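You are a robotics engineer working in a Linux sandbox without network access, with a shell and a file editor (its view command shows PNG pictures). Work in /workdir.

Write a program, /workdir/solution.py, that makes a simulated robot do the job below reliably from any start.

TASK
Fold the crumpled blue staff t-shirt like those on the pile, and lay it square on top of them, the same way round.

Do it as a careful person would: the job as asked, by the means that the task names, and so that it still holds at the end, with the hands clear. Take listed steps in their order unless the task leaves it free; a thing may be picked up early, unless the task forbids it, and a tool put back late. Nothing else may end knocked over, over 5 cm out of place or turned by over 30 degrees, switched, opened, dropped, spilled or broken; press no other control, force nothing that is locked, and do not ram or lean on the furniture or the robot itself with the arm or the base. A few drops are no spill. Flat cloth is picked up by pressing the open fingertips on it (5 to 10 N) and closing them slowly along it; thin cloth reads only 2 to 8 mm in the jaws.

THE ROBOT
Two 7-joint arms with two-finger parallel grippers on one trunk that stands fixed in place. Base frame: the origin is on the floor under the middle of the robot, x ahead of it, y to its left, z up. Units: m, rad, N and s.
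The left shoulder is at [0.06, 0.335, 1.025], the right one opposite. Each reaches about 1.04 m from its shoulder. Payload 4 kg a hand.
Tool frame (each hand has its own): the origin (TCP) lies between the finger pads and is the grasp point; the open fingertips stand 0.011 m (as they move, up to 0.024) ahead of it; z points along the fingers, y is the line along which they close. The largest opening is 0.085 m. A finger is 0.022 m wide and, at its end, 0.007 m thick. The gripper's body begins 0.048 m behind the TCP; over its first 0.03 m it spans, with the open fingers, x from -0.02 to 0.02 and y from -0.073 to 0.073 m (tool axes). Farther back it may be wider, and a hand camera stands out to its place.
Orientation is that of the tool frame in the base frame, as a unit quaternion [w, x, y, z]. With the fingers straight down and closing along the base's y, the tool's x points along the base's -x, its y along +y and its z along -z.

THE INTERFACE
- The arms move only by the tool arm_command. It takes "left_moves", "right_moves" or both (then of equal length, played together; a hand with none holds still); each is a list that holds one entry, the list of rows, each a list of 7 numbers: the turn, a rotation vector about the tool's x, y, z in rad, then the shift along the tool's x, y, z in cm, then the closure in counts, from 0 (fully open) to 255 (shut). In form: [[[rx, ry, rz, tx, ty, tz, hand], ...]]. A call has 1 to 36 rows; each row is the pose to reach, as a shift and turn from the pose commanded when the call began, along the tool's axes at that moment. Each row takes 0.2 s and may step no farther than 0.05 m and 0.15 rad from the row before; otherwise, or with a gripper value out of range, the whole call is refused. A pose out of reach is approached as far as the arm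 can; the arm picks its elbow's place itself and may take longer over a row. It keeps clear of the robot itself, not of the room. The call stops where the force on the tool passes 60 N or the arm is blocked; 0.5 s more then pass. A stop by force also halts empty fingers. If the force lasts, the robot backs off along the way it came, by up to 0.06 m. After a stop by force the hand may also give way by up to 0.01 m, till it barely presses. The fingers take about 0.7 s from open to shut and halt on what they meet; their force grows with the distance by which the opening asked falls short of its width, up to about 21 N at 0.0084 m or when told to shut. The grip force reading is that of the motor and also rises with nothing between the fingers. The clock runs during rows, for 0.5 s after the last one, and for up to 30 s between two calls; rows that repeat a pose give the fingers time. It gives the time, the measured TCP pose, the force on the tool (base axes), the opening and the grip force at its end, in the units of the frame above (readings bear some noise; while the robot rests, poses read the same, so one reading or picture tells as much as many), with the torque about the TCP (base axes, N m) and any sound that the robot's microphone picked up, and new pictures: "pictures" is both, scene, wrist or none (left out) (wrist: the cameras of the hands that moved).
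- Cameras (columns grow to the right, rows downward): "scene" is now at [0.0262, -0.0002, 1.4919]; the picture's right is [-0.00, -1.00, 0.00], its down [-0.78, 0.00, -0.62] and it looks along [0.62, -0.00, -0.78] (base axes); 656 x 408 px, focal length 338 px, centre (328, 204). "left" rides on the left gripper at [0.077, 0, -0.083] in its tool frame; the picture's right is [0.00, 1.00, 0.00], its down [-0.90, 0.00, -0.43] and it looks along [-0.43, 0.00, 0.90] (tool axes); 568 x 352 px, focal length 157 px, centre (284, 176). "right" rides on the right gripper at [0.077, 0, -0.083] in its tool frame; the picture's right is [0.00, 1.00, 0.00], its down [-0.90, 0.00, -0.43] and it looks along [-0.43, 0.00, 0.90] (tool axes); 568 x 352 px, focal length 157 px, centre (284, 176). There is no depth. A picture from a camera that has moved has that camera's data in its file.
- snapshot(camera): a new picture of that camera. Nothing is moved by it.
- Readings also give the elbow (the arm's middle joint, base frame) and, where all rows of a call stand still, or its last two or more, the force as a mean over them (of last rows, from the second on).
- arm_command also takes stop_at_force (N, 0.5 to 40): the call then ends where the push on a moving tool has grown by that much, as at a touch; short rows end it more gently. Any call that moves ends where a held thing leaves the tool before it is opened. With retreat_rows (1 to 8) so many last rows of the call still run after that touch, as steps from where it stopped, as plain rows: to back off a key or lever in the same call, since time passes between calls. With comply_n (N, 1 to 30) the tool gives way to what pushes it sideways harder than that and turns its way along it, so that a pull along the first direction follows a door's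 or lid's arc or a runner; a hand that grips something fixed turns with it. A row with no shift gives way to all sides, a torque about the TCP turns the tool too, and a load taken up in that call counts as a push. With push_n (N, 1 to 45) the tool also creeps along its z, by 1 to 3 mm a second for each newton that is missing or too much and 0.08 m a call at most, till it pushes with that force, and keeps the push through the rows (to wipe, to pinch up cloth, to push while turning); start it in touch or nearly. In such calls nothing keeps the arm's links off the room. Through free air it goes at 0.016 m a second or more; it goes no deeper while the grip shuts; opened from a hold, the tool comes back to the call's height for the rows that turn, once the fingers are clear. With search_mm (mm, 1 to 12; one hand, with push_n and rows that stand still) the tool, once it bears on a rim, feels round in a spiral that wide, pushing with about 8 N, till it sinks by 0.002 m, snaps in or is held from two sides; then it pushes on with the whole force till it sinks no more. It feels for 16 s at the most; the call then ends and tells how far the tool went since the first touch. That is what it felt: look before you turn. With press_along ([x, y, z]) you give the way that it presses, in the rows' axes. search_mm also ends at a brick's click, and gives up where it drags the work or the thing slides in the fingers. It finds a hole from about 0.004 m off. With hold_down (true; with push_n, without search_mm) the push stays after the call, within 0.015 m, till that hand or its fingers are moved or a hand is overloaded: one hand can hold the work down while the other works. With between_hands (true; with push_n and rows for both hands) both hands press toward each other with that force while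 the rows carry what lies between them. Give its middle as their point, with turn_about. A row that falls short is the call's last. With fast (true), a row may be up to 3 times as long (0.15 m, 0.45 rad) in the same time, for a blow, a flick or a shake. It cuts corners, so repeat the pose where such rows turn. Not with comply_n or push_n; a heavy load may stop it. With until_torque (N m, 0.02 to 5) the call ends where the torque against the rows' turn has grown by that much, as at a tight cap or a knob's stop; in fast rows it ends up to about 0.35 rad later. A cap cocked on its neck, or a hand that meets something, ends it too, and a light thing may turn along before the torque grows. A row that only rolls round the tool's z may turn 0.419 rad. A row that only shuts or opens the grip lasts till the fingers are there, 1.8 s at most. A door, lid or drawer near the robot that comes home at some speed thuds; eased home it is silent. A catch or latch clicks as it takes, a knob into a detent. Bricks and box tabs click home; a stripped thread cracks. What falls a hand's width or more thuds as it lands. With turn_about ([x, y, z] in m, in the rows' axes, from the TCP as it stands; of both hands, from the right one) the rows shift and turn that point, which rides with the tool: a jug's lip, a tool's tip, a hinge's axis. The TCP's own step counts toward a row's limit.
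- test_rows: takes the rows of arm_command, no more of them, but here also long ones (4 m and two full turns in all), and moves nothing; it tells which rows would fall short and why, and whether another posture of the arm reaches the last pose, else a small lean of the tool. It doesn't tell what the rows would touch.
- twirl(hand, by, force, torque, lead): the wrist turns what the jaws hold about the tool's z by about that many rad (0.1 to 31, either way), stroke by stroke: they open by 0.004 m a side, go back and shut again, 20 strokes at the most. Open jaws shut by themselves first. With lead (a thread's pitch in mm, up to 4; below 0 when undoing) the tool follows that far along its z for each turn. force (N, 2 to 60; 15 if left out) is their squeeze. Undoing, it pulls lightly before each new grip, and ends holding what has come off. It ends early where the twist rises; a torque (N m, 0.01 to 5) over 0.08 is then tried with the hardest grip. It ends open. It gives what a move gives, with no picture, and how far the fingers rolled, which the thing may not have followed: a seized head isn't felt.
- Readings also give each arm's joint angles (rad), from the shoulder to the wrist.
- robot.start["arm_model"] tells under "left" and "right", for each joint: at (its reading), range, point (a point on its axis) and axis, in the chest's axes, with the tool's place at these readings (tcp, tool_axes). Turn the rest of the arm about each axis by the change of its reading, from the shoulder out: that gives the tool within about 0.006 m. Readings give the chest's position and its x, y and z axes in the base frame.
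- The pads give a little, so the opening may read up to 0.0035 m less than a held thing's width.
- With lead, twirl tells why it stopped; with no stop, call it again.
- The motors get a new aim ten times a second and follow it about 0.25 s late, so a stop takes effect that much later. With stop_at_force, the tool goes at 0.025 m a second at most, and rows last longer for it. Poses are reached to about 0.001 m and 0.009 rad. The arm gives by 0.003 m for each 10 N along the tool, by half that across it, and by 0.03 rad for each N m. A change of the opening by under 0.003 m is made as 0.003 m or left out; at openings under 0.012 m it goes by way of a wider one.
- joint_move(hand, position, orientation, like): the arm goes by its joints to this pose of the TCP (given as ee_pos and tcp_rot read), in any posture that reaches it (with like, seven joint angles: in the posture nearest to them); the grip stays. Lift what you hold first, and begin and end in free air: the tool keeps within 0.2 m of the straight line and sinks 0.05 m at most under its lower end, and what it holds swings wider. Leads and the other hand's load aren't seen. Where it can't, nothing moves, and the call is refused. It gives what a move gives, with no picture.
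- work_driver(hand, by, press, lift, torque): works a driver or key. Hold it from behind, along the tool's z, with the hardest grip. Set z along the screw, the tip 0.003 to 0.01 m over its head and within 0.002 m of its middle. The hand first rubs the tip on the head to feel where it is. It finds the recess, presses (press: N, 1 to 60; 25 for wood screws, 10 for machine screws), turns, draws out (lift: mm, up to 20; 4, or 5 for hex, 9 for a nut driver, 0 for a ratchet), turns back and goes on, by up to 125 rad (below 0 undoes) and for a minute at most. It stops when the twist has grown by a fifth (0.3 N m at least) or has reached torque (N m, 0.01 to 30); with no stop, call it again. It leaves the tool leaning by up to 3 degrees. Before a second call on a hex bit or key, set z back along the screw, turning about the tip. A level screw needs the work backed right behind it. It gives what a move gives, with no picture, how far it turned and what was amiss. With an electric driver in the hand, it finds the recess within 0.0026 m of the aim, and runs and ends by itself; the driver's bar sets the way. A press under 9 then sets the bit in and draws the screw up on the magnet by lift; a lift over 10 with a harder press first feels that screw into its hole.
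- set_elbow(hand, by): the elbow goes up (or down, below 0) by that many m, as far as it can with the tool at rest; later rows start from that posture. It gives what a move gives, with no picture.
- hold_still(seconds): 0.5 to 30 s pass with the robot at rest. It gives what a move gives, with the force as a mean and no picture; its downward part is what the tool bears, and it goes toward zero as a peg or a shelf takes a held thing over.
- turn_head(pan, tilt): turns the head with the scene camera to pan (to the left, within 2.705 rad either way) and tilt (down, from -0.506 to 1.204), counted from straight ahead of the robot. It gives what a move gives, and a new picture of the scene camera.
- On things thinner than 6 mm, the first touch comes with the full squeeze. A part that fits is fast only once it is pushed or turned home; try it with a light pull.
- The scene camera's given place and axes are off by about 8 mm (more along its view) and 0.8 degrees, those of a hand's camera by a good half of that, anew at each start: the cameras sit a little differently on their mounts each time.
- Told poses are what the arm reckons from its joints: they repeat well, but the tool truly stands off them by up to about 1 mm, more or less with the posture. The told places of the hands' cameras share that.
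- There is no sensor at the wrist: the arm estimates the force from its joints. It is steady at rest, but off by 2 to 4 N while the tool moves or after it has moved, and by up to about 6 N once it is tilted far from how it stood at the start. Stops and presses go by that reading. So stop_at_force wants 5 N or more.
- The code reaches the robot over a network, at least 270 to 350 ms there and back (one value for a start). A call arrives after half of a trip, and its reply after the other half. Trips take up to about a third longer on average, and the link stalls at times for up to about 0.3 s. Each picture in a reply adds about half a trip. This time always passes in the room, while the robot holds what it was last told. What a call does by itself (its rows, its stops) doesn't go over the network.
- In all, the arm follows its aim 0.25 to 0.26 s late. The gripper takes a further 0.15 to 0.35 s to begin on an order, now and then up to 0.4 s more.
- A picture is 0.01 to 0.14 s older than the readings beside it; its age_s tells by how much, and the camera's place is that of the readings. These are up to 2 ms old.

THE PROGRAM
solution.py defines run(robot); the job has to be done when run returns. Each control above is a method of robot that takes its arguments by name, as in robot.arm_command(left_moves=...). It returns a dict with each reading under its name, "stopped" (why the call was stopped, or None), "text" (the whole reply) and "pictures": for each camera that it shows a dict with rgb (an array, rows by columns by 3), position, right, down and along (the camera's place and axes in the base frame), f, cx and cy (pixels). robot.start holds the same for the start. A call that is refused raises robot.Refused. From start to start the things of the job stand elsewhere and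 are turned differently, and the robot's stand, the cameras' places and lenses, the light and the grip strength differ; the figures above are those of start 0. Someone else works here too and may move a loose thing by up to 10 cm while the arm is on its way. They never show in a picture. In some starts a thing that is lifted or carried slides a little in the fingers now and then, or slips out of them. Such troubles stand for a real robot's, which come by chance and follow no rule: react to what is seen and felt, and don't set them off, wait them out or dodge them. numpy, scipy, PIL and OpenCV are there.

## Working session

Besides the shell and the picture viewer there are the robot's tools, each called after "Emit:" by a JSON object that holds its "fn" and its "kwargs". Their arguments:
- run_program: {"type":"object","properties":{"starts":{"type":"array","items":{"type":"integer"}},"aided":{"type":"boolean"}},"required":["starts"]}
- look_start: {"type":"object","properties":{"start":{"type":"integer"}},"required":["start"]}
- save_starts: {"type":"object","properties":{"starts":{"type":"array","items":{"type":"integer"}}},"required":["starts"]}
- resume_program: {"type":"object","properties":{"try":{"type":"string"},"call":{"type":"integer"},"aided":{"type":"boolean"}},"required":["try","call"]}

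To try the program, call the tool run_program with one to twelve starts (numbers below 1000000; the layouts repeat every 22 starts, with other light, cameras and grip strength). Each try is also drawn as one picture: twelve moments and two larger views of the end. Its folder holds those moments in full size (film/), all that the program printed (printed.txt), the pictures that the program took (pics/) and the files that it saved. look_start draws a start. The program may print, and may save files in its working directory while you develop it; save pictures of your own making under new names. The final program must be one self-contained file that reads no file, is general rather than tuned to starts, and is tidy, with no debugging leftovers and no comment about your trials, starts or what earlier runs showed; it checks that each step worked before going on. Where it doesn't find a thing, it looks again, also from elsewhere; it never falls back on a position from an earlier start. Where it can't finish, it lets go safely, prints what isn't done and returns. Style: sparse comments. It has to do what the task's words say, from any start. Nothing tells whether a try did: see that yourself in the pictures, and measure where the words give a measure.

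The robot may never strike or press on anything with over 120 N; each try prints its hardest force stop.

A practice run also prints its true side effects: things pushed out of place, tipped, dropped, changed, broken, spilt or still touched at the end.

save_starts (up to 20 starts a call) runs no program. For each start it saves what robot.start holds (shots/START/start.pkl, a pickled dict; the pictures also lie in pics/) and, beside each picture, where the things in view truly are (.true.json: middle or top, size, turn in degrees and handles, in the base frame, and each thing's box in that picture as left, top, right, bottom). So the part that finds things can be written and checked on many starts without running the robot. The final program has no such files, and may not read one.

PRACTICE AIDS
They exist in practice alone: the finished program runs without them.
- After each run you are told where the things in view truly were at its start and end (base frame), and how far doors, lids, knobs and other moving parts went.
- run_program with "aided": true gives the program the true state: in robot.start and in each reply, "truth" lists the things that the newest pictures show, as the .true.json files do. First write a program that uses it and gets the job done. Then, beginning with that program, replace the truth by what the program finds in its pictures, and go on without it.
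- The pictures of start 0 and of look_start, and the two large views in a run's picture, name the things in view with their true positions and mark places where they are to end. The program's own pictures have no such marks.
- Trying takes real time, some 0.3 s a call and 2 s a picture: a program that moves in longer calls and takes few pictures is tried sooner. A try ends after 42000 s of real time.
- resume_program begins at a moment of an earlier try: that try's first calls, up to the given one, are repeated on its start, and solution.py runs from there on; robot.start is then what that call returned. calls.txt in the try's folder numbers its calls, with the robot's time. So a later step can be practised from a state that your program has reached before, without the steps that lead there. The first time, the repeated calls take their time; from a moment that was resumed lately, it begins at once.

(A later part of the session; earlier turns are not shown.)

```bash
cd /workdir; cat dev/lg.py dev/tops.py; python3 dev/lg.py 019_start6 | cut -c1-260; ls runs/019_start6 runs/019_start6/pics
```

```text
import sys,glob,re
for f in sorted(glob.glob(f'/workdir/runs/{sys.argv[1]}*/printed.txt')):
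    print('#',f)
    for l in open(f):
        l=re.sub(r'np\.float64\(([-\d.e]+)\)',lambda m:f'{float(m.group(1)):.3f}',l.rstrip()).replace('array','').replace('  ',' ')
        l=re.sub(r' corners=\S+','',l); l=re.sub(r' real=\d+','',l); l=l.replace('stopped in row','stop').replace('the force on the tool changed by as much as','F')
        if 'differs False' in l or l.startswith(' File') or '~~' in l: continue
        if len(sys.argv)>2 and not re.search(sys.argv[2],l): continue
        print(l[:200])
import sys,glob,os
from vis import *
# tops.py cols res run:pic,pic ... ; a pic with ! is shown raw
cols=int(sys.argv[1]); res=float(sys.argv[2]); ims=[]
for a in sys.argv[3:]:
    r,ps=a.split(':'); run=glob.glob(f'/workdir/runs/{r}*')[0]
    for p in ps.split(','):
        raw=p.endswith('!'); p=p.rstrip('!')
        f=f'{run}/pics/{p}.png' if '_' in p else f'{run}/pics/{int(p):03d}_scene.png'
        box=eval(os.environ.get('BOX','(0.38,1.2,-0.45,0.66)'))
        t=top(load(f),z=float(os.environ.get('Z',0.742)),x=box[:2],y=box[2:],res=res)
        if raw: t=cv2.resize(load(f)['rgb'],t.shape[1::-1],interpolation=cv2.INTER_CUBIC)
        cv2.putText(t,f'{r} {p}',(40,t.shape[0]-6),0,0.45,(255,0,255),1); ims.append(t)
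while len(ims)%cols: ims.append(ims[0]*0)
Image.fromarray(np.vstack([np.hstack(ims[i:i+cols]) for i in range(0,len(ims),cols)])).save('/workdir/pics/t.png')
# /workdir/runs/019_start6/printed.txt
[survey] t=4.8 | l [0.64 0.16 1.04] e=0 F=[-1. -1. -1.] g=85.1 | r [ 0.66 -0.419 1.041] e=2 F=[-2. 0. 0.] g=85.1
[survey] t=11.9 | l [0.64 0.16 1.04] e=0 F=[ 0. -0. -0.] g=85.1 | r [ 0.66 -0.419 1.04 ] e=1 F=[-2. -1. 1.] g=85.1
[survey] t=16.4 | l [0.481 0.62 1.051] e=2 F=[-1. 1. -1.] g=85.1 | r [ 0.42 -0.679 1.05 ] e=1 F=[-2. 0. -0.] g=85.1
[feel_table] t=21.4 | l [0.666 0.445 0.779] e=1 F=[ 1. -1. -0.] g=0.0
[feel_table] t=24.0 stop 9 (left hand): F was asked; the c | l [0.665 0.446 0.747] e=0 F=[ 0. 0. -1.] g=0.0
 == find_pile None (([ 0.708, -0.403]), 1.400)
 == survey None (0.740, 0.774, 0.483, 0.607)
[look] t=27.8 | l [0.481 0.62 1.049] e=2 F=[-1. 2. -1.] g=0.0 | r [ 0.42 -0.679 1.05 ] e=1 F=[-2. -0. -1.] g=85.1
   top_z=0.801 own_corners=[[0.572,0.064,0.742],[0.571,0.031,0.742],[0.567,0.271,0.742],[0.667,0.381,0.747]] lies_open=0.27 neck=[0.787,0.298,0.745]
 == find_pile None (([ 0.709, -0.404]), 1.400)
 == corner_spots ({'left': ([0.664, 0.361]), 'right': ([0.589, 0.042])}, {'left': 1.341, 'right': -1.801})
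[grab] t=33.9 | l [0.664 0.361 0.84 ] e=0 F=[0. 1. 1.] g=41.9 | r [0.588 0.043 0.841] e=1 F=[-2. 0. -1.] g=41.2
[grab] t=35.5 | l [0.665 0.36 0.753] e=2 F=[1. 1. 2.] g=41.9 | r [0.589 0.043 0.755] e=2 F=[-1. 1. 1.] g=41.2
[grab] t=38.5 | l [0.665 0.361 0.754] e=0 F=[-1. 0. 6.] g=4.0 | r [0.59 0.043 0.755] e=0 F=[-0. -0. 6.] g=4.3
[lift] t=42.1 | l [0.57 0.339 1.266] e=5 F=[-0. 0. 0.] g=3.6 | r [0.571 0.012 1.266] e=5 F=[ 1. 2. -0.] g=4.0
[stretch] t=46.1 stop 16 (left hand): F was asked; the | l [0.571 0.405 1.266] e=0 F=[-1. -3. -0.] g=3.6 | r [ 0.57 -0.055 1.266] e=0 F=[-2. 2. 1.] g=4.0
[lay] t=51.6 | l [0.99 0.407 0.774] e=12 F=[ 0. -3. 0.] g=3.6 | r [ 0.987 -0.051 0.771] e=7 F=[ 0. 4. -1.] g=3.6
[look] t=58.5 | l [0.483 0.622 1.051] e=4 F=[ 0. 1. -1.] g=41.6 | r [ 0.423 -0.68  1.048] e=4 F=[-1. 0. -0.] g=41.6
   top_z=0.783 own_corners=[[0.961,-0.007,0.753],[0.606,-0.197,0.749],[0.679,0.308,0.741],[1.02,0.415,0.776]] lies_open=0.8 neck=[0.82,0.463,0.742]
 == find_pile None (([ 0.709, -0.404]), 1.500)
 == side_spots None
 == corner_spots ({'left': ([0.745, 0.453]), 'right': ([ 0.626, -0.176])}, {'left': 1.384, 'right': -1.758})
[grab] t=62.4 | l [0.751 0.457 0.844] e=8 F=[1. 1. 0.] g=41.6 | r [ 0.63 -0.175 0.84 ] e=4 F=[-1. -0. -1.] g=41.6
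[grab] t=64.2 | l [0.753 0.457 0.756] e=10 F=[0. 1. 0.] g=41.6 | r [ 0.632 -0.177 0.753] e=6 F=[-2. -0. -2.] g=41.6
[grab] t=71.1 | l [0.755 0.458 0.75 ] e=0 F=[-0. 1. 6.] g=2.0 | r [ 0.633 -0.176 0.751] e=0 F=[-3. -0. 6.] g=1.3
[grab] t=72.8 | r [ 0.631 -0.177 0.776] e=5 F=[-1. 0. 1.] g=50.0
[grab] t=73.9 | r [ 0.632 -0.176 0.749] e=3 F=[-2. 2. 1.] g=50.0
[grab] t=80.7 | r [ 0.634 -0.176 0.75 ] e=0 F=[-1. 1. 8.] g=4.9
[lift] t=84.3 | l [0.573 0.498 1.266] e=5 F=[ 2. 1. -3.] g=2.0 | r [ 0.576 -0.148 1.266] e=6 F=[-0. -1. -1.] g=3.2
[stretch] t=86.8 stop 8 (left hand): F was asked; the c | l [0.573 0.526 1.266] e=0 F=[ 1. -1. -1.] g=2.0 | r [ 0.575 -0.176 1.266] e=0 F=[-0. 1. -1.] g=3.2
[lay] t=92.2 | l [0.986 0.528 0.768] e=6 F=[-1. -1. 2.] g=2.0 | r [ 0.982 -0.172 0.766] e=2 F=[-2. 2. 0.] g=3.2
[look] t=98.7 | l [0.481 0.622 1.05 ] e=2 F=[ 1. 1. -1.] g=41.9 | r [ 0.418 -0.68  1.05 ] e=2 F=[-2. -1. 1.] g=42.5
   top_z=0.772 own_corners=[[0.603,-0.087,0.742],[0.988,-0.187,0.748],[0.785,0.315,0.751],[0.577,0.458,0.752]] lies_open=0.75 neck=[0.951,0.525,0.752]
 == find_pile None (([ 0.709, -0.404]), 1.500)
 == side_spots ({'left': ([0.71 , 0.478]), 'right': ([ 0.612, -0.072])}, {'left': 1.395, 'right': -1.746})
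[grab] t=103.7 | l [0.712 0.482 0.84 ] e=5 F=[ 0. 3. -0.] g=41.9 | r [ 0.612 -0.073 0.842] e=2 F=[-1. 0. -1.] g=42.5
[grab] t=106.1 | l [0.712 0.483 0.753] e=6 F=[ 0. -0. -0.] g=41.9 | r [ 0.612 -0.071 0.754] e=1 F=[-2. -1. -0.] g=42.5
[grab] t=117.0 | l [0.714 0.483 0.75 ] e=0 F=[-1. -1. 6.] g=2.3 | r [ 0.614 -0.071 0.751] e=0 F=[ 0. -1. 7.] g=3.2
[lift] t=120.5 | l [0.568 0.422 1.264] e=10 F=[ 1. 1. -1.] g=2.3 | r [ 0.572 -0.138 1.265] e=6 F=[-0. 2. -1.] g=2.9
[stretch] t=122.9 stop 8 (left hand): F was asked; the c | l [0.568 0.452 1.264] e=0 F=[ 0. -1. -1.] g=2.3 | r [ 0.572 -0.167 1.266] e=0 F=[-2. 2. -1.] g=2.3
[lay] t=129.0 | l [0.924 0.454 0.766] e=2 F=[-0. -1. 1.] g=2.3 | r [ 0.925 -0.162 0.767] e=3 F=[-1. 1. -1.] g=2.3
[look] t=135.3 | l [0.48 0.621 1.05 ] e=1 F=[-1. 0. -1.] g=41.2 | r [ 0.418 -0.679 1.046] e=4 F=[-2. 0. 0.] g=41.6
   top_z=0.763 own_corners=[[0.937,-0.156,0.744],[0.495,-0.167,0.742],[0.661,0.308,0.741],[0.821,0.382,0.755]] lies_open=0.85 neck=[0.704,0.503,0.742]
 == find_pile None (([ 0.709, -0.404]), 1.500)
 == side_spots None
 == corner_spots ({'left': ([0.639, 0.49 ]), 'right': ([ 0.941, -0.139])}, {'left': 2.018, 'right': -3.324})
[grab] t=140.7 | l [0.64 0.492 0.841] e=1 F=[ 1. 1. -2.] g=41.2 | r [ 0.943 -0.141 0.842] e=4 F=[-2. -0. -0.] g=41.6
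[grab] t=143.2 | l [0.64 0.492 0.753] e=2 F=[ 1. 2. -1.] g=41.2 | r [ 0.944 -0.139 0.759] e=3 F=[-2. -0. -0.] g=41.6
[grab] t=147.2 | l [0.642 0.492 0.75 ] e=0 F=[1. 1. 4.] g=2.0 | r [ 0.952 -0.139 0.755] e=0 F=[-2. 0. 5.] g=0.0
[grab] t=149.8 | r [ 0.951 -0.14  0.776] e=4 F=[ 0. 0. -2.] g=49.7
[grab] t=150.8 | r [ 0.951 -0.14  0.754] e=4 F=[-2. 1. -0.] g=49.7
[grab] t=159.2 | r [ 0.964 -0.139 0.754] e=0 F=[-2. 3. 9.] g=5.6
[lift] t=163.3 | l [0.571 0.529 1.264] e=6 F=[ 1. -1. -3.] g=2.0 | r [ 0.577 -0.175 1.264] e=8 F=[-0. 1. -2.] g=3.2
[stretch] t=165.8 | l [0.571 0.563 1.265] e=6 F=[-1. -4. -2.] g=2.0 | r [ 0.577 -0.209 1.265] e=9 F=[-0. 4. -1.] g=3.2
[lay] t=171.4 | l [0.982 0.56 0.761] e=5 F=[ 1. -5. -1.] g=2.0 | r [ 0.98 -0.213 0.757] e=9 F=[-1. 3. 0.] g=3.2
[look] t=177.7 | l [0.478 0.618 1.045] e=5 F=[ 3. 0. -1.] g=41.9 | r [ 0.42 -0.678 1.052] e=3 F=[-1. -0. -0.] g=42.5
   top_z=0.764 own_corners=[[1.016,-0.157,0.746],[0.605,0.018,0.742],[0.697,0.516,0.741],[0.775,0.251,0.755]] lies_open=0.65 neck=[0.967,0.541,0.742]
 == find_pile None (([ 0.709, -0.404]), 1.400)
 == side_spots ({'left': ([0.827, 0.534]), 'right': ([0.622, 0.033])}, {'left': 4.181, 'right': -1.960})
[grab] t=183.7 | l [0.826 0.533 0.836] e=5 F=[1. 0. 1.] g=41.9 | r [0.621 0.032 0.832] e=8 F=[ 1. 2. -0.] g=42.5
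[grab] t=185.3 | l [0.827 0.533 0.752] e=4 F=[ 2. -1. 6.] g=42.5 | r [0.621 0.032 0.748] e=4 F=[-2. -2. 8.] g=42.5
[grab] t=192.4 | l [0.828 0.536 0.753] e=0 F=[-1. -1. 6.] g=3.6 | r [0.622 0.031 0.751] e=0 F=[-0. -0. 6.] g=6.5
[lift] t=196.6 | l [0.57 0.415 1.264] e=7 F=[ 1. -3. -0.] g=3.6 | r [ 0.578 -0.122 1.268] e=8 F=[-2. 3. 0.] g=5.9
[stretch] t=199.0 | l [0.571 0.453 1.264] e=8 F=[-0. -5. 1.] g=3.2 | r [ 0.577 -0.16  1.268] e=8 F=[-1. 5. -2.] g=5.9
[lay] t=204.4 | l [0.921 0.452 0.761] e=7 F=[-0. -4. -1.] g=3.2 | r [ 0.92 -0.163 0.76 ] e=6 F=[-0. 4. 1.] g=4.9
[look] t=210.9 | l [0.477 0.618 1.045] e=6 F=[ 1. -0. -1.] g=41.2 | r [ 0.42 -0.677 1.056] e=7 F=[-0. 1. 0.] g=41.9
   top_z=0.761 own_corners=[[0.549,-0.176,0.746],[0.95,-0.096,0.748],[0.817,0.41,0.747],[0.466,0.336,0.64]] lies_open=0.83 neck=[0.714,0.504,0.742]
 == find_pile None (([ 0.709, -0.404]), 1.400)
 == lies_flat False
 == side_spots ({'left': ([0.522, 0.195]), 'right': ([ 0.555, -0.153])}, {'left': 1.665, 'right': -1.477})
[grab] t=217.7 | l [0.52 0.194 0.834] e=7 F=[ 1. 1. -2.] g=41.2 | r [ 0.553 -0.153 0.84 ] e=1 F=[-2. -0. -0.] g=41.9
[grab] t=219.3 | l [0.521 0.194 0.748] e=4 F=[1. 1. 6.] g=41.6 | r [ 0.552 -0.153 0.751] e=3 F=[-2. -0. -0.] g=41.9
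[grab] t=230.2 | l [0.521 0.194 0.75 ] e=0 F=[ 0. -0. 6.] g=4.0 | r [ 0.553 -0.153 0.751] e=0 F=[-1. 1. 6.] g=4.0
[lift] t=236.4 | l [0.981 0.318 1.281] e=5 F=[-1. -1. -2.] g=3.6 | r [ 0.989 -0.024 1.272] e=15 F=[ 1. 2. -2.] g=3.6
[stretch] t=238.8 stop 8 (left hand): F was asked; the c | l [0.98 0.339 1.282] e=0 F=[-1. -5. -1.] g=3.6 | r [ 0.987 -0.043 1.272] e=0 F=[ 2. 5. -1.] g=3.6
[lay] t=246.0 | l [0.535 0.334 0.757] e=3 F=[ 2. -2. -0.] g=2.9 | r [ 0.534 -0.047 0.759] e=4 F=[-0. 3. -0.] g=3.2
[look] t=252.4 | l [0.477 0.618 1.051] e=3 F=[ 1. -0. -1.] g=41.6 | r [ 0.414 -0.678 1.058] e=10 F=[-2. 0. 1.] g=41.2
   top_z=0.802 own_corners=[[0.514,-0.049,0.742],[0.958,-0.038,0.747],[0.97,0.325,0.741],[0.697,0.34,0.751]] lies_open=0.63 neck=[0.843,0.443,0.742]
 == find_pile None (([ 0.709, -0.404]), 1.400)
 == lies_flat False
 == side_spots ({'left': ([0.942, 0.114]), 'right': ([ 0.519, -0.021])}, {'left': 3.309, 'right': -2.833})
[grab] t=257.8 | l [0.946 0.119 0.841] e=7 F=[ 1. 0. -0.] g=41.6 | r [ 0.521 -0.024 0.842] e=4 F=[-2. -0. -0.] g=41.2
[grab] t=260.2 | l [0.946 0.12 0.757] e=8 F=[ 0. 0. -2.] g=41.6 | r [ 0.52 -0.024 0.755] e=4 F=[-0. 1. -1.] g=41.2
[grab] t=271.0 | l [0.96 0.121 0.755] e=0 F=[-1. 1. 8.] g=2.9 | r [ 0.522 -0.024 0.751] e=0 F=[-0. 0. 6.] g=1.6
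[lift] t=276.1 | l [0.577 0.375 1.265] e=7 F=[-2. -0. -0.] g=2.0 | r [ 0.572 -0.081 1.265] e=7 F=[-1. 0. -0.] g=1.6
[stretch] t=278.6 | l [0.577 0.413 1.265] e=8 F=[-0. -5. -1.] g=2.0 | r [ 0.57 -0.119 1.265] e=8 F=[-1. 4. -1.] g=1.6
[lay] t=283.9 | l [0.921 0.411 0.758] e=8 F=[-0. -6. 0.] g=2.0 | r [ 0.919 -0.123 0.761] e=5 F=[-1. 4. 1.] g=1.6
[look] t=291.5 | l [0.481 0.619 1.047] e=4 F=[-0. 0. -2.] g=41.9 | r [ 0.413 -0.675 1.05 ] e=8 F=[-0. -0. 0.] g=41.6
   top_z=0.778 own_corners=[[0.97,-0.054,0.746],[0.865,0.295,0.744],[0.526,0.478,0.748],[0.703,0.051,0.741]] lies_open=0.57 neck=[0.657,0.317,0.742]
 == find_pile None (([ 0.709, -0.404]), 1.500)
 == lies_flat False
 == side_spots None
 == corner_spots ({'left': ([0.551, 0.5 ]), 'right': ([ 0.599, -0.01 ])}, {'left': 1.664, 'right': -1.477})
[grab] t=298.3 | l [0.55 0.499 0.836] e=5 F=[ 2. -0. 0.] g=41.9 | r [ 0.598 -0.01  0.835] e=6 F=[-3. -1. 1.] g=41.6
[grab] t=299.9 | l [0.55 0.499 0.75 ] e=3 F=[1. 1. 3.] g=42.5 | r [ 0.599 -0.011 0.75 ] e=3 F=[-2. 1. 4.] g=41.6
[grab] t=303.8 | l [0.55 0.499 0.752] e=0 F=[ 2. -1. 5.] g=4.3 | r [ 0.599 -0.011 0.751] e=0 F=[-2. 0. 6.] g=4.3
[lift] t=308.0 | l [0.577 0.431 1.267] e=6 F=[1. 0. 1.] g=4.3 | r [ 0.572 -0.075 1.267] e=7 F=[-1. 0. -1.] g=4.3
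[stretch] t=312.2 stop 16 (right hand): F was asked; the | l [0.578 0.495 1.267] e=0 F=[-1. -2. -0.] g=4.3 | r [ 0.571 -0.139 1.269] e=0 F=[-3. 4. -1.] g=4.3
[lay] t=317.8 | l [0.977 0.494 0.761] e=7 F=[ 1. -6. 1.] g=4.0 | r [ 0.982 -0.151 0.766] e=12 F=[-1. 8. -0.] g=4.0
[look] t=325.5 | l [0.477 0.624 1.053] e=6 F=[ 0. 0. -1.] g=41.9 | r [ 0.415 -0.685 1.06 ] e=12 F=[-2. 2. -1.] g=41.9
   top_z=0.771 own_corners=[[0.668,-0.149,0.742],[0.507,0.294,0.742],[0.988,0.488,0.754],[0.924,-0.088,0.75]] lies_open=0.67 neck=[0.852,0.278,0.746]
 == find_pile None (([ 0.709, -0.403]), 1.500)
 == side_spots ({'left': ([0.885, 0.379]), 'right': ([0.532, 0.277])}, {'left': 0.283, 'right': -2.859})
[grab] t=332.2 | l [0.88 0.387 0.835] e=10 F=[ 0. 2. -2.] g=41.9 | r [0.538 0.266 0.832] e=15 F=[-0. -1. 0.] g=41.9
[grab] t=334.2 | l [0.88 0.389 0.753] e=11 F=[-0. 1. 2.] g=41.9 | r [0.539 0.267 0.751] e=13 F=[-1. 0. 5.] g=38.9
[grab] t=341.2 | l [0.882 0.387 0.754] e=0 F=[ 0. -1. 6.] g=3.6 | r [0.54 0.267 0.753] e=0 F=[-2. 0. 6.] g=3.6
[lift] t=345.5 | l [0.576 0.322 1.267] e=7 F=[ 0. 1. -0.] g=3.6 | r [ 0.574 -0.035 1.266] e=5 F=[-2. 0. 0.] g=3.2
[stretch] t=348.1 | l [0.577 0.362 1.267] e=7 F=[ 1. -0. -1.] g=3.6 | r [ 0.574 -0.075 1.266] e=5 F=[-1. 1. -0.] g=3.2
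[lay] t=353.6 | l [0.921 0.367 0.759] e=6 F=[-1. 1. 3.] g=3.2 | r [ 0.921 -0.076 0.758] e=7 F=[ 0. 2. -1.] g=2.9
[look] t=360.0 | l [0.48 0.617 1.051] e=3 F=[ 1. 1. -2.] g=41.2 | r [ 0.42 -0.681 1.05 ] e=1 F=[-1. 0. 0.] g=41.9
   top_z=0.78 own_corners=[[0.505,-0.135,0.742],[0.905,-0.115,0.749],[0.691,0.407,0.741],[0.468,0.337,0.725]] lies_open=0.59 neck=[0.841,0.32,0.742]
Traceback (most recent call last):
<run_path>.Mishap: the shirt would not lie flat
runs/019_start6:
calls.txt
film
film.png
pics
printed.txt
solution.py
state_135.3.pkl
state_177.7.pkl
state_210.9.pkl
state_252.4.pkl
state_27.8.pkl
state_291.5.pkl
state_325.5.pkl
state_360.0.pkl
state_58.5.pkl
state_98.7.pkl

runs/019_start6/pics:
000_left.json
000_left.png
000_right.json
000_right.png
000_scene.json
000_scene.png
001_scene.json
001_scene.png
002_left.json
002_left.png
002_right.json
002_right.png
003_left.json
003_left.png
003_right.json
003_right.png
005_scene.json
005_scene.png
009_scene.json
009_scene.png
010_scene.json
010_scene.png
016_scene.json
016_scene.png
017_scene.json
017_scene.png
018_scene.json
018_scene.png
027_scene.json
027_scene.png
028_scene.json
028_scene.png
029_scene.json
029_scene.png
030_scene.json
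030_scene.png
035_scene.json
035_scene.png
036_scene.json
036_scene.png
037_scene.json
037_scene.png
038_scene.json
038_scene.png
047_scene.json
047_scene.png
048_scene.json
048_scene.png
049_scene.json
049_scene.png
050_scene.json
050_scene.png
055_scene.json
055_scene.png
056_scene.json
056_scene.png
057_scene.json
057_scene.png
058_scene.json
058_scene.png
063_scene.json
063_scene.png
064_scene.json
064_scene.png
065_scene.json
065_scene.png
066_scene.json
066_scene.png
071_scene.json
071_scene.png
072_scene.json
072_scene.png
073_scene.json
073_scene.png
074_scene.json
074_scene.png
078_scene.json
078_scene.png
079_scene.json
079_scene.png
080_scene.json
080_scene.png
081_scene.json
081_scene.png
085_scene.json
085_scene.png
086_scene.json
086_scene.png
087_scene.json
087_scene.png
```

```bash
cd /workdir/src; python3 replay.py 019_start6:7,17,27,37,47,57 019_start1:7,18,26,29 2>&1 | tail -20; ls ../runs/019_start1/pics; nproc
```

```text
Traceback (most recent call last):
  File "/workdir/src/replay.py", line 22, in <module>
    j.see(load(f'{run}/pics/{int(p):03d}_scene.png')); m=j.shirt(); pose=fit_shirt(m); e=Edge(m); model=rim(SHIRT); ok=e.matches(model,pose,0.016)
          ~~~~^^^^^^^^^^^^^^^^^^^^^^^^^^^^^^^^^^^^^^
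  File "/workdir/dev/vis.py", line 4, in load
    d=json.load(open(p.replace('.png','.json')))
                ~~~~^^^^^^^^^^^^^^^^^^^^^^^^^^^
FileNotFoundError: [Errno 2] No such file or directory: '/workdir/runs/019_start6/pics/007_scene.json'
000_left.json
000_left.png
000_right.json
000_right.png
000_scene.json
000_scene.png
001_scene.json
001_scene.png
002_left.json
002_left.png
002_right.json
002_right.png
003_left.json
003_left.png
003_right.json
003_right.png
005_scene.json
005_scene.png
009_scene.json
009_scene.png
010_scene.json
010_scene.png
017_scene.json
017_scene.png
018_scene.json
018_scene.png
019_scene.json
019_scene.png
024_scene.json
024_scene.png
025_scene.json
025_scene.png
026_scene.json
026_scene.png
027_scene.json
027_scene.png
2
```

```bash
cd /workdir/src; python3 replay.py 019_start6:9,17,29,37,49,57 019_start1:9,18,26 017_start3:14 017_start0:14 2>&1 | tail -20
```

```text
019_start6 9 fit=0.17 A=0.10 w=0  corner [0.592 0.465] 77 {'left': array([0.664, 0.361]), 'right': array([0.589, 0.042])}
019_start6 17 fit=0.43 A=0.29 w=0  corner [0.766 0.501] 96 {'left': array([0.745, 0.453]), 'right': array([ 0.626, -0.176])}
019_start6 29 fit=0.57 A=0.27 w=4  side [0.955 0.529] 78 {'left': array([0.71 , 0.478]), 'right': array([ 0.612, -0.072])}
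019_start6 37 fit=0.68 A=0.30 w=0 FLAT corner [0.705 0.517] 91 {'left': array([0.914, 0.45 ]), 'right': array([ 0.941, -0.139])}
019_start6 49 fit=0.52 A=0.23 w=0  side [1.085 0.542] 66 {'left': array([0.827, 0.534]), 'right': array([0.622, 0.033])}
019_start6 57 fit=0.52 A=0.30 w=81  side [0.652 0.533] 100 {'left': array([0.522, 0.195]), 'right': array([ 0.555, -0.153])}
019_start1 9 fit=0.21 A=0.10 w=0  corner [0.69  0.294] 111 {'left': array([0.597, 0.231]), 'right': array([ 0.603, -0.094])}
019_start1 18 fit=0.37 A=0.22 w=0  corner [0.676 0.287] 107 {'left': array([0.621, 0.238]), 'right': array([ 0.604, -0.238])}
019_start1 26 fit=0.56 A=0.26 w=4  side [0.975 0.431] 76 {'left': array([0.733, 0.388]), 'right': array([ 0.612, -0.159])}
017_start3 14 fit=0.52 A=0.30 w=0  side [0.857 0.44 ] 85 {'left': array([0.637, 0.359]), 'right': array([ 0.593, -0.203])}
017_start0 14 fit=0.24 A=0.11 w=0  corner [ 0.407 -0.362] 171 {'left': array([ 0.558, -0.12 ]), 'right': array([ 0.827, -0.205])}
```

View /workdir/pics/t.png

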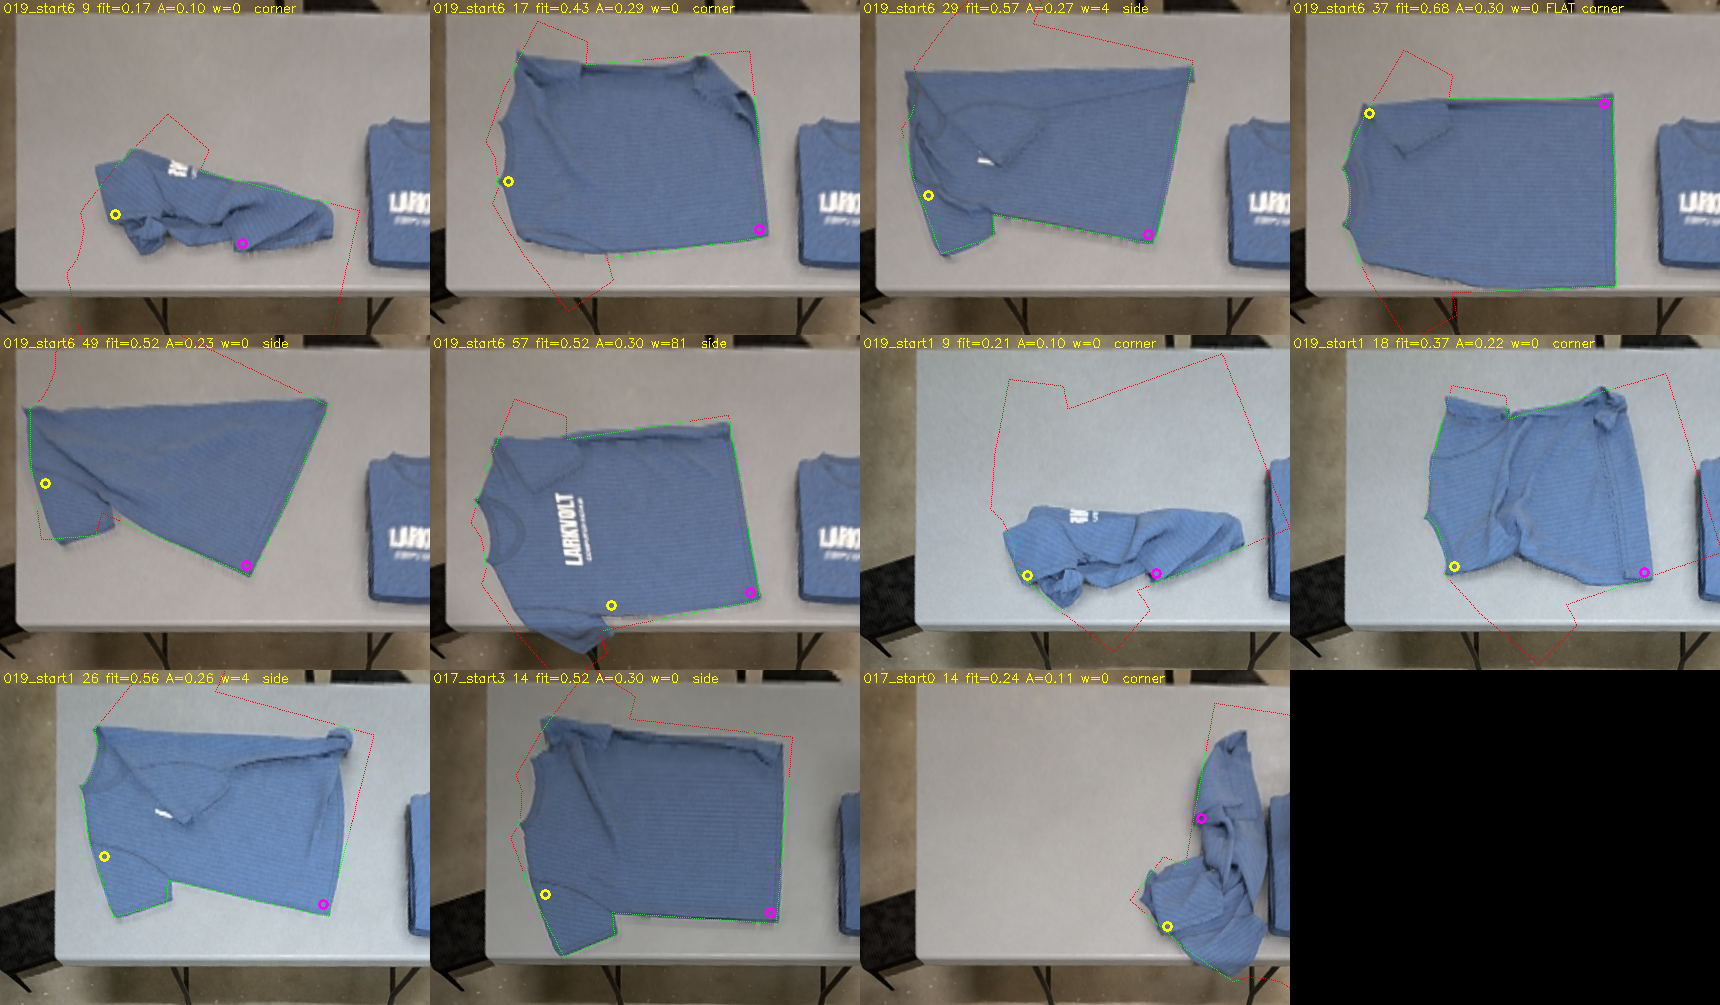

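```bash
cd /workdir; cat runs/017_start3/solution.py | tail -80; python3 dev/lg.py 017_start3 | cut -c1-220
```

```text
            for f in np.interp(np.arange(1, n + 1) / n, total / total[-1], u):
                for h in ways:
                    paths[h].append(at[h] + f * (to[h] - at[h]))
            at = to
        return paths

    def move(self, left=None, right=None, **options):
        ways = {h: w if isinstance(w, list) else [w] for h, w in zip(HANDS, (left, right)) if w is not None}
        scale = 3 if options.get("fast") else 1
        return self.play(self.plan(ways, 0.046 * scale, 0.125 * scale), **options)

    def say(self, tag, r=None):
        s = f"[{tag}] t={self.read['clock']:.1f} real={time.time() - self.t0:.0f} {(self.read['stopped'] or '')[:70]}"
        for h in HANDS:
            s += f"\n   {h[0]} p={np.round(self.pose(h)[0], 3).tolist()} F={np.round(self.force(h), 1).tolist()} gap={self.gap(h):.4f} gf={self.read[h + '_gripper_force']}"
        for t in self.read.get('truth', []):
            if 'staff' in t['name']:
                s += f"\n   own={t.get('own_corners')} neck={t.get('neck')} open={t.get('lies_open')} top={t.get('top_z')}"
        print(s)


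def shirt(g):
    return [t for t in g.read['truth'] if 'staff' in t['name']][0]


def own(g):
    return np.array(shirt(g)['own_corners'])


def pinch(g, z=0.7485, open_=130, lean=(0, 0), push=6, **spots):
    g.move(**{h: [dict(p=[*xy, z + 0.05], yaw=yaw, grip=open_, lean=lean)] for h, (xy, yaw) in spots.items()})
    g.move(**{h: [dict(z=z, step=0.03)] for h in spots})
    g.say('down')
    g.move(**{h: dict(grip=SHUT, rows=2) for h in spots}, push_n=push)
    g.say('pinch')


def both(g, legs, **k):
    return g.move(left=legs('left'), right=legs('right'), **k)


def which(robot):
    xs = [(0.4334, 0.1536), (0.4855, 0.2454), (0.4849, 0.2454), (0.4115, 0.205), (0.4947, 0.2246), (0.5061, 0.1962)]
    return int(np.argmin([np.linalg.norm(np.array(robot.start['left_ee_pos'][:2]) - x) for x in xs]))

PI = np.pi

def heap_frame(g):
    ref = np.array([[0.542, -0.045], [0.545, -0.078], [0.507, 0.159], [0.59, 0.282], [0.721, 0.218]])
    now = np.vstack([own(g)[:, :2], shirt(g)['neck'][:2]])
    a, b = (ref - ref.mean(0)) @ [1, 1j], (now - now.mean(0)) @ [1, 1j]
    r = np.vdot(a, b); r /= abs(r)
    def f(p):
        q = ((np.array(p) - ref.mean(0)) @ [1, 1j]) * r
        return np.array([q.real, q.imag]) + now.mean(0)
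    return f, np.angle(r)


def run(robot):
    g = Rig(robot)
    k = which(robot)
    g.take(robot.turn_head(pan=-0.05, tilt=0.9))
    g.move(left=dict(p=[0.55, 0.45, 0.8], yaw=PI, grip=255), right=dict(p=[0.88, -0.22, 0.8], yaw=-PI, grip=255), pictures='both')
    g.say('cal1')
    g.move(left=dict(p=[0.9, 0.3, 0.8]), right=dict(p=[0.6, -0.32, 0.83]), pictures='both')
    g.say('cal2')
    f, a = heap_frame(g)
    L, R = (f([0.682, 0.293]), f([0.625, -0.262])) if k == 0 else (f([0.595, 0.258]), f([0.562, -0.058]))
    g.move(left=[dict(z=0.88), dict(p=[*L, 0.88], yaw=PI / 2 + a, grip=130)], right=[dict(z=0.88), dict(p=[*R, 0.88], yaw=-PI / 2 + a, grip=130)], pictures='wrist')
    pinch(g, z=0.752, left=(L, PI / 2 + a), right=(R, -PI / 2 + a))
    d = np.linalg.norm(L - R) / 2
    g.move(left=[dict(dp=[0, 0, 0.03]), dict(p=[0.56, 0.1 + d, 1.27], yaw=PI / 2)], right=[dict(dp=[0, 0, 0.03]), dict(p=[0.56, 0.1 - d, 1.27], yaw=-PI / 2)], pictures='scene')
    g.say('up')
    g.move(left=dict(dp=[0, 0.39 - d, 0], step=0.01), right=dict(dp=[0, d - 0.39, 0]), stop_at_force=5, pictures='scene')
    g.say('stretched')
    y = {h: g.at[h][1] - 0.004 * SIDE[h] for h in HANDS}
    both(g, lambda h: [dict(p=[0.45, y[h], 1.22]), dict(p=[0.46, y[h], 1.12]), dict(p=[0.72, y[h], 0.90]), dict(p=[0.98, y[h], 0.80]), dict(p=[1.0, y[h], 0.765], step=0.03)])
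    g.say('laid')
    both(g, lambda h: [dict(grip=130), dict(dp=[0.01, 0.02 * SIDE[h], 0.04]), dict(dp=[-0.05, 0, 0.1]), dict(p=[0.55, 0.1 + 0.55 * SIDE[h], 1.1])], pictures='both')
    g.say('end')
# /workdir/runs/017_start3/printed.txt
[cal1] t=7.6
  l p=[0.55, 0.451, 0.8] F=[-1.4, 1.3, 1.7] gap=0.0000 gf=31.1
  r p=[0.88, -0.22, 0.799] F=[-0.1, -1.3, -2.6] gap=0.0000 gf=31.9
  own=[[0.547, -0.051, 0.742], [0.547, -0.084, 0.742], [0.531, 0.155, 0.742], [0.624, 0.27, 0.747]] neck=[0.749, 0.195, 0.745] open=0.27 top=0.801
[cal2] t=11.5
  l p=[0.9, 0.301, 0.801] F=[-0.3, -0.5, 0.7] gap=0.0000 gf=31.6
  r p=[0.6, -0.32, 0.829] F=[0.1, 1.3, -0.4] gap=0.0000 gf=31.5
  own=[[0.547, -0.051, 0.742], [0.547, -0.084, 0.742], [0.531, 0.155, 0.742], [0.624, 0.27, 0.747]] neck=[0.749, 0.195, 0.745] open=0.27 top=0.801
[down] t=20.4
  l p=[0.628, 0.246, 0.754] F=[0.7, -0.3, 3.6] gap=0.0425 gf=0.3
  r p=[0.566, -0.066, 0.753] F=[0.4, -0.2, 3.7] gap=0.0422 gf=0.5
  own=[[0.547, -0.051, 0.742], [0.547, -0.084, 0.741], [0.531, 0.155, 0.742], [0.619, 0.273, 0.741]] neck=[0.748, 0.194, 0.747] open=0.27 top=0.801
[pinch] t=27.4
  l p=[0.629, 0.247, 0.756] F=[2.5, 1.4, 6.1] gap=0.0070 gf=17.3
  r p=[0.568, -0.065, 0.755] F=[-0.2, -0.1, 6.2] gap=0.0037 gf=13.8
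  own=[[0.547, -0.056, 0.741], [0.546, -0.085, 0.741], [0.528, 0.155, 0.742], [0.623, 0.276, 0.753]] neck=[0.744, 0.207, 0.747] open=0.26 top=0.799
[up] t=30.7
  l p=[0.557, 0.258, 1.266] F=[0.6, -1.6, -1.1] gap=0.0063 gf=15.0
  r p=[0.558, -0.06, 1.265] F=[0.3, -1.6, -1.7] gap=0.0033 gf=12.3
  own=[[0.552, -0.012, 1.167], [0.571, -0.148, 0.784], [0.57, 0.294, 0.75], [0.55, 0.287, 1.261]] neck=[0.547, 0.31, 1.103] open=0.14 top=1.282
[stretched] t=35.0 stop 9 (right hand): the force on the tool changed by as muc
  l p=[0.557, 0.33, 1.266] F=[-0.8, -2.8, -1.5] gap=0.0063 gf=15.1
  r p=[0.558, -0.131, 1.266] F=[1.7, 1.1, -2.2] gap=0.0033 gf=11.6
  own=[[0.547, -0.087, 1.167], [0.587, -0.17, 0.778], [0.566, 0.296, 0.741], [0.55, 0.359, 1.264]] neck=[0.542, 0.373, 1.096] open=0.12 top=1.279
[laid] t=40.6
  l p=[1.005, 0.328, 0.77] F=[-0.2, -1.4, 1.3] gap=0.0059 gf=14.1
  r p=[1.005, -0.127, 0.771] F=[1.1, -0.1, -2.5] gap=0.0033 gf=10.7
  own=[[0.918, -0.146, 0.758], [0.556, -0.22, 0.742], [0.499, 0.34, 0.744], [1.0, 0.357, 0.764]] neck=[0.879, 0.391, 0.743] open=0.85 top=0.78
[end] t=46.6
  l p=[0.551, 0.652, 1.102] F=[0.6, -2.3, -0.5] gap=0.0422 gf=0.1
  r p=[0.552, -0.451, 1.1] F=[-0.8, -0.6, -0.5] gap=0.0422 gf=0.0
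  own=[[0.951, -0.205, 0.757], [0.565, -0.221, 0.742], [0.5, 0.34, 0.744], [1.003, 0.355, 0.778]] neck=[0.877, 0.393, 0.742] open=0.84 top=0.788
```

```bash
cd /workdir; python3 - <<'E'
from PIL import Image
import glob
fs=['runs/019_start6/pics/016_scene.png','runs/019_start6/pics/035_scene.png','runs/019_start6/pics/036_scene.png','runs/019_start6/pics/055_scene.png']
print(sorted(glob.glob('runs/017_start3/pics/*scene.png')))
fs+=sorted(glob.glob('runs/017_start3/pics/*scene.png'))[-5:]
ims=[Image.open(f) for f in fs]
W,H=ims[0].size
o=Image.new('RGB',(W*3,H*3))
for i,m in enumerate(ims): o.paste(m,((i%3)*W,(i//3)*H))
o.save('pics/t.png')
E
```

```text
['runs/017_start3/pics/000_scene.png', 'runs/017_start3/pics/001_scene.png', 'runs/017_start3/pics/002_scene.png', 'runs/017_start3/pics/003_scene.png', 'runs/017_start3/pics/010_scene.png', 'runs/017_start3/pics/011_scene.png', 'runs/017_start3/pics/014_scene.png']
```

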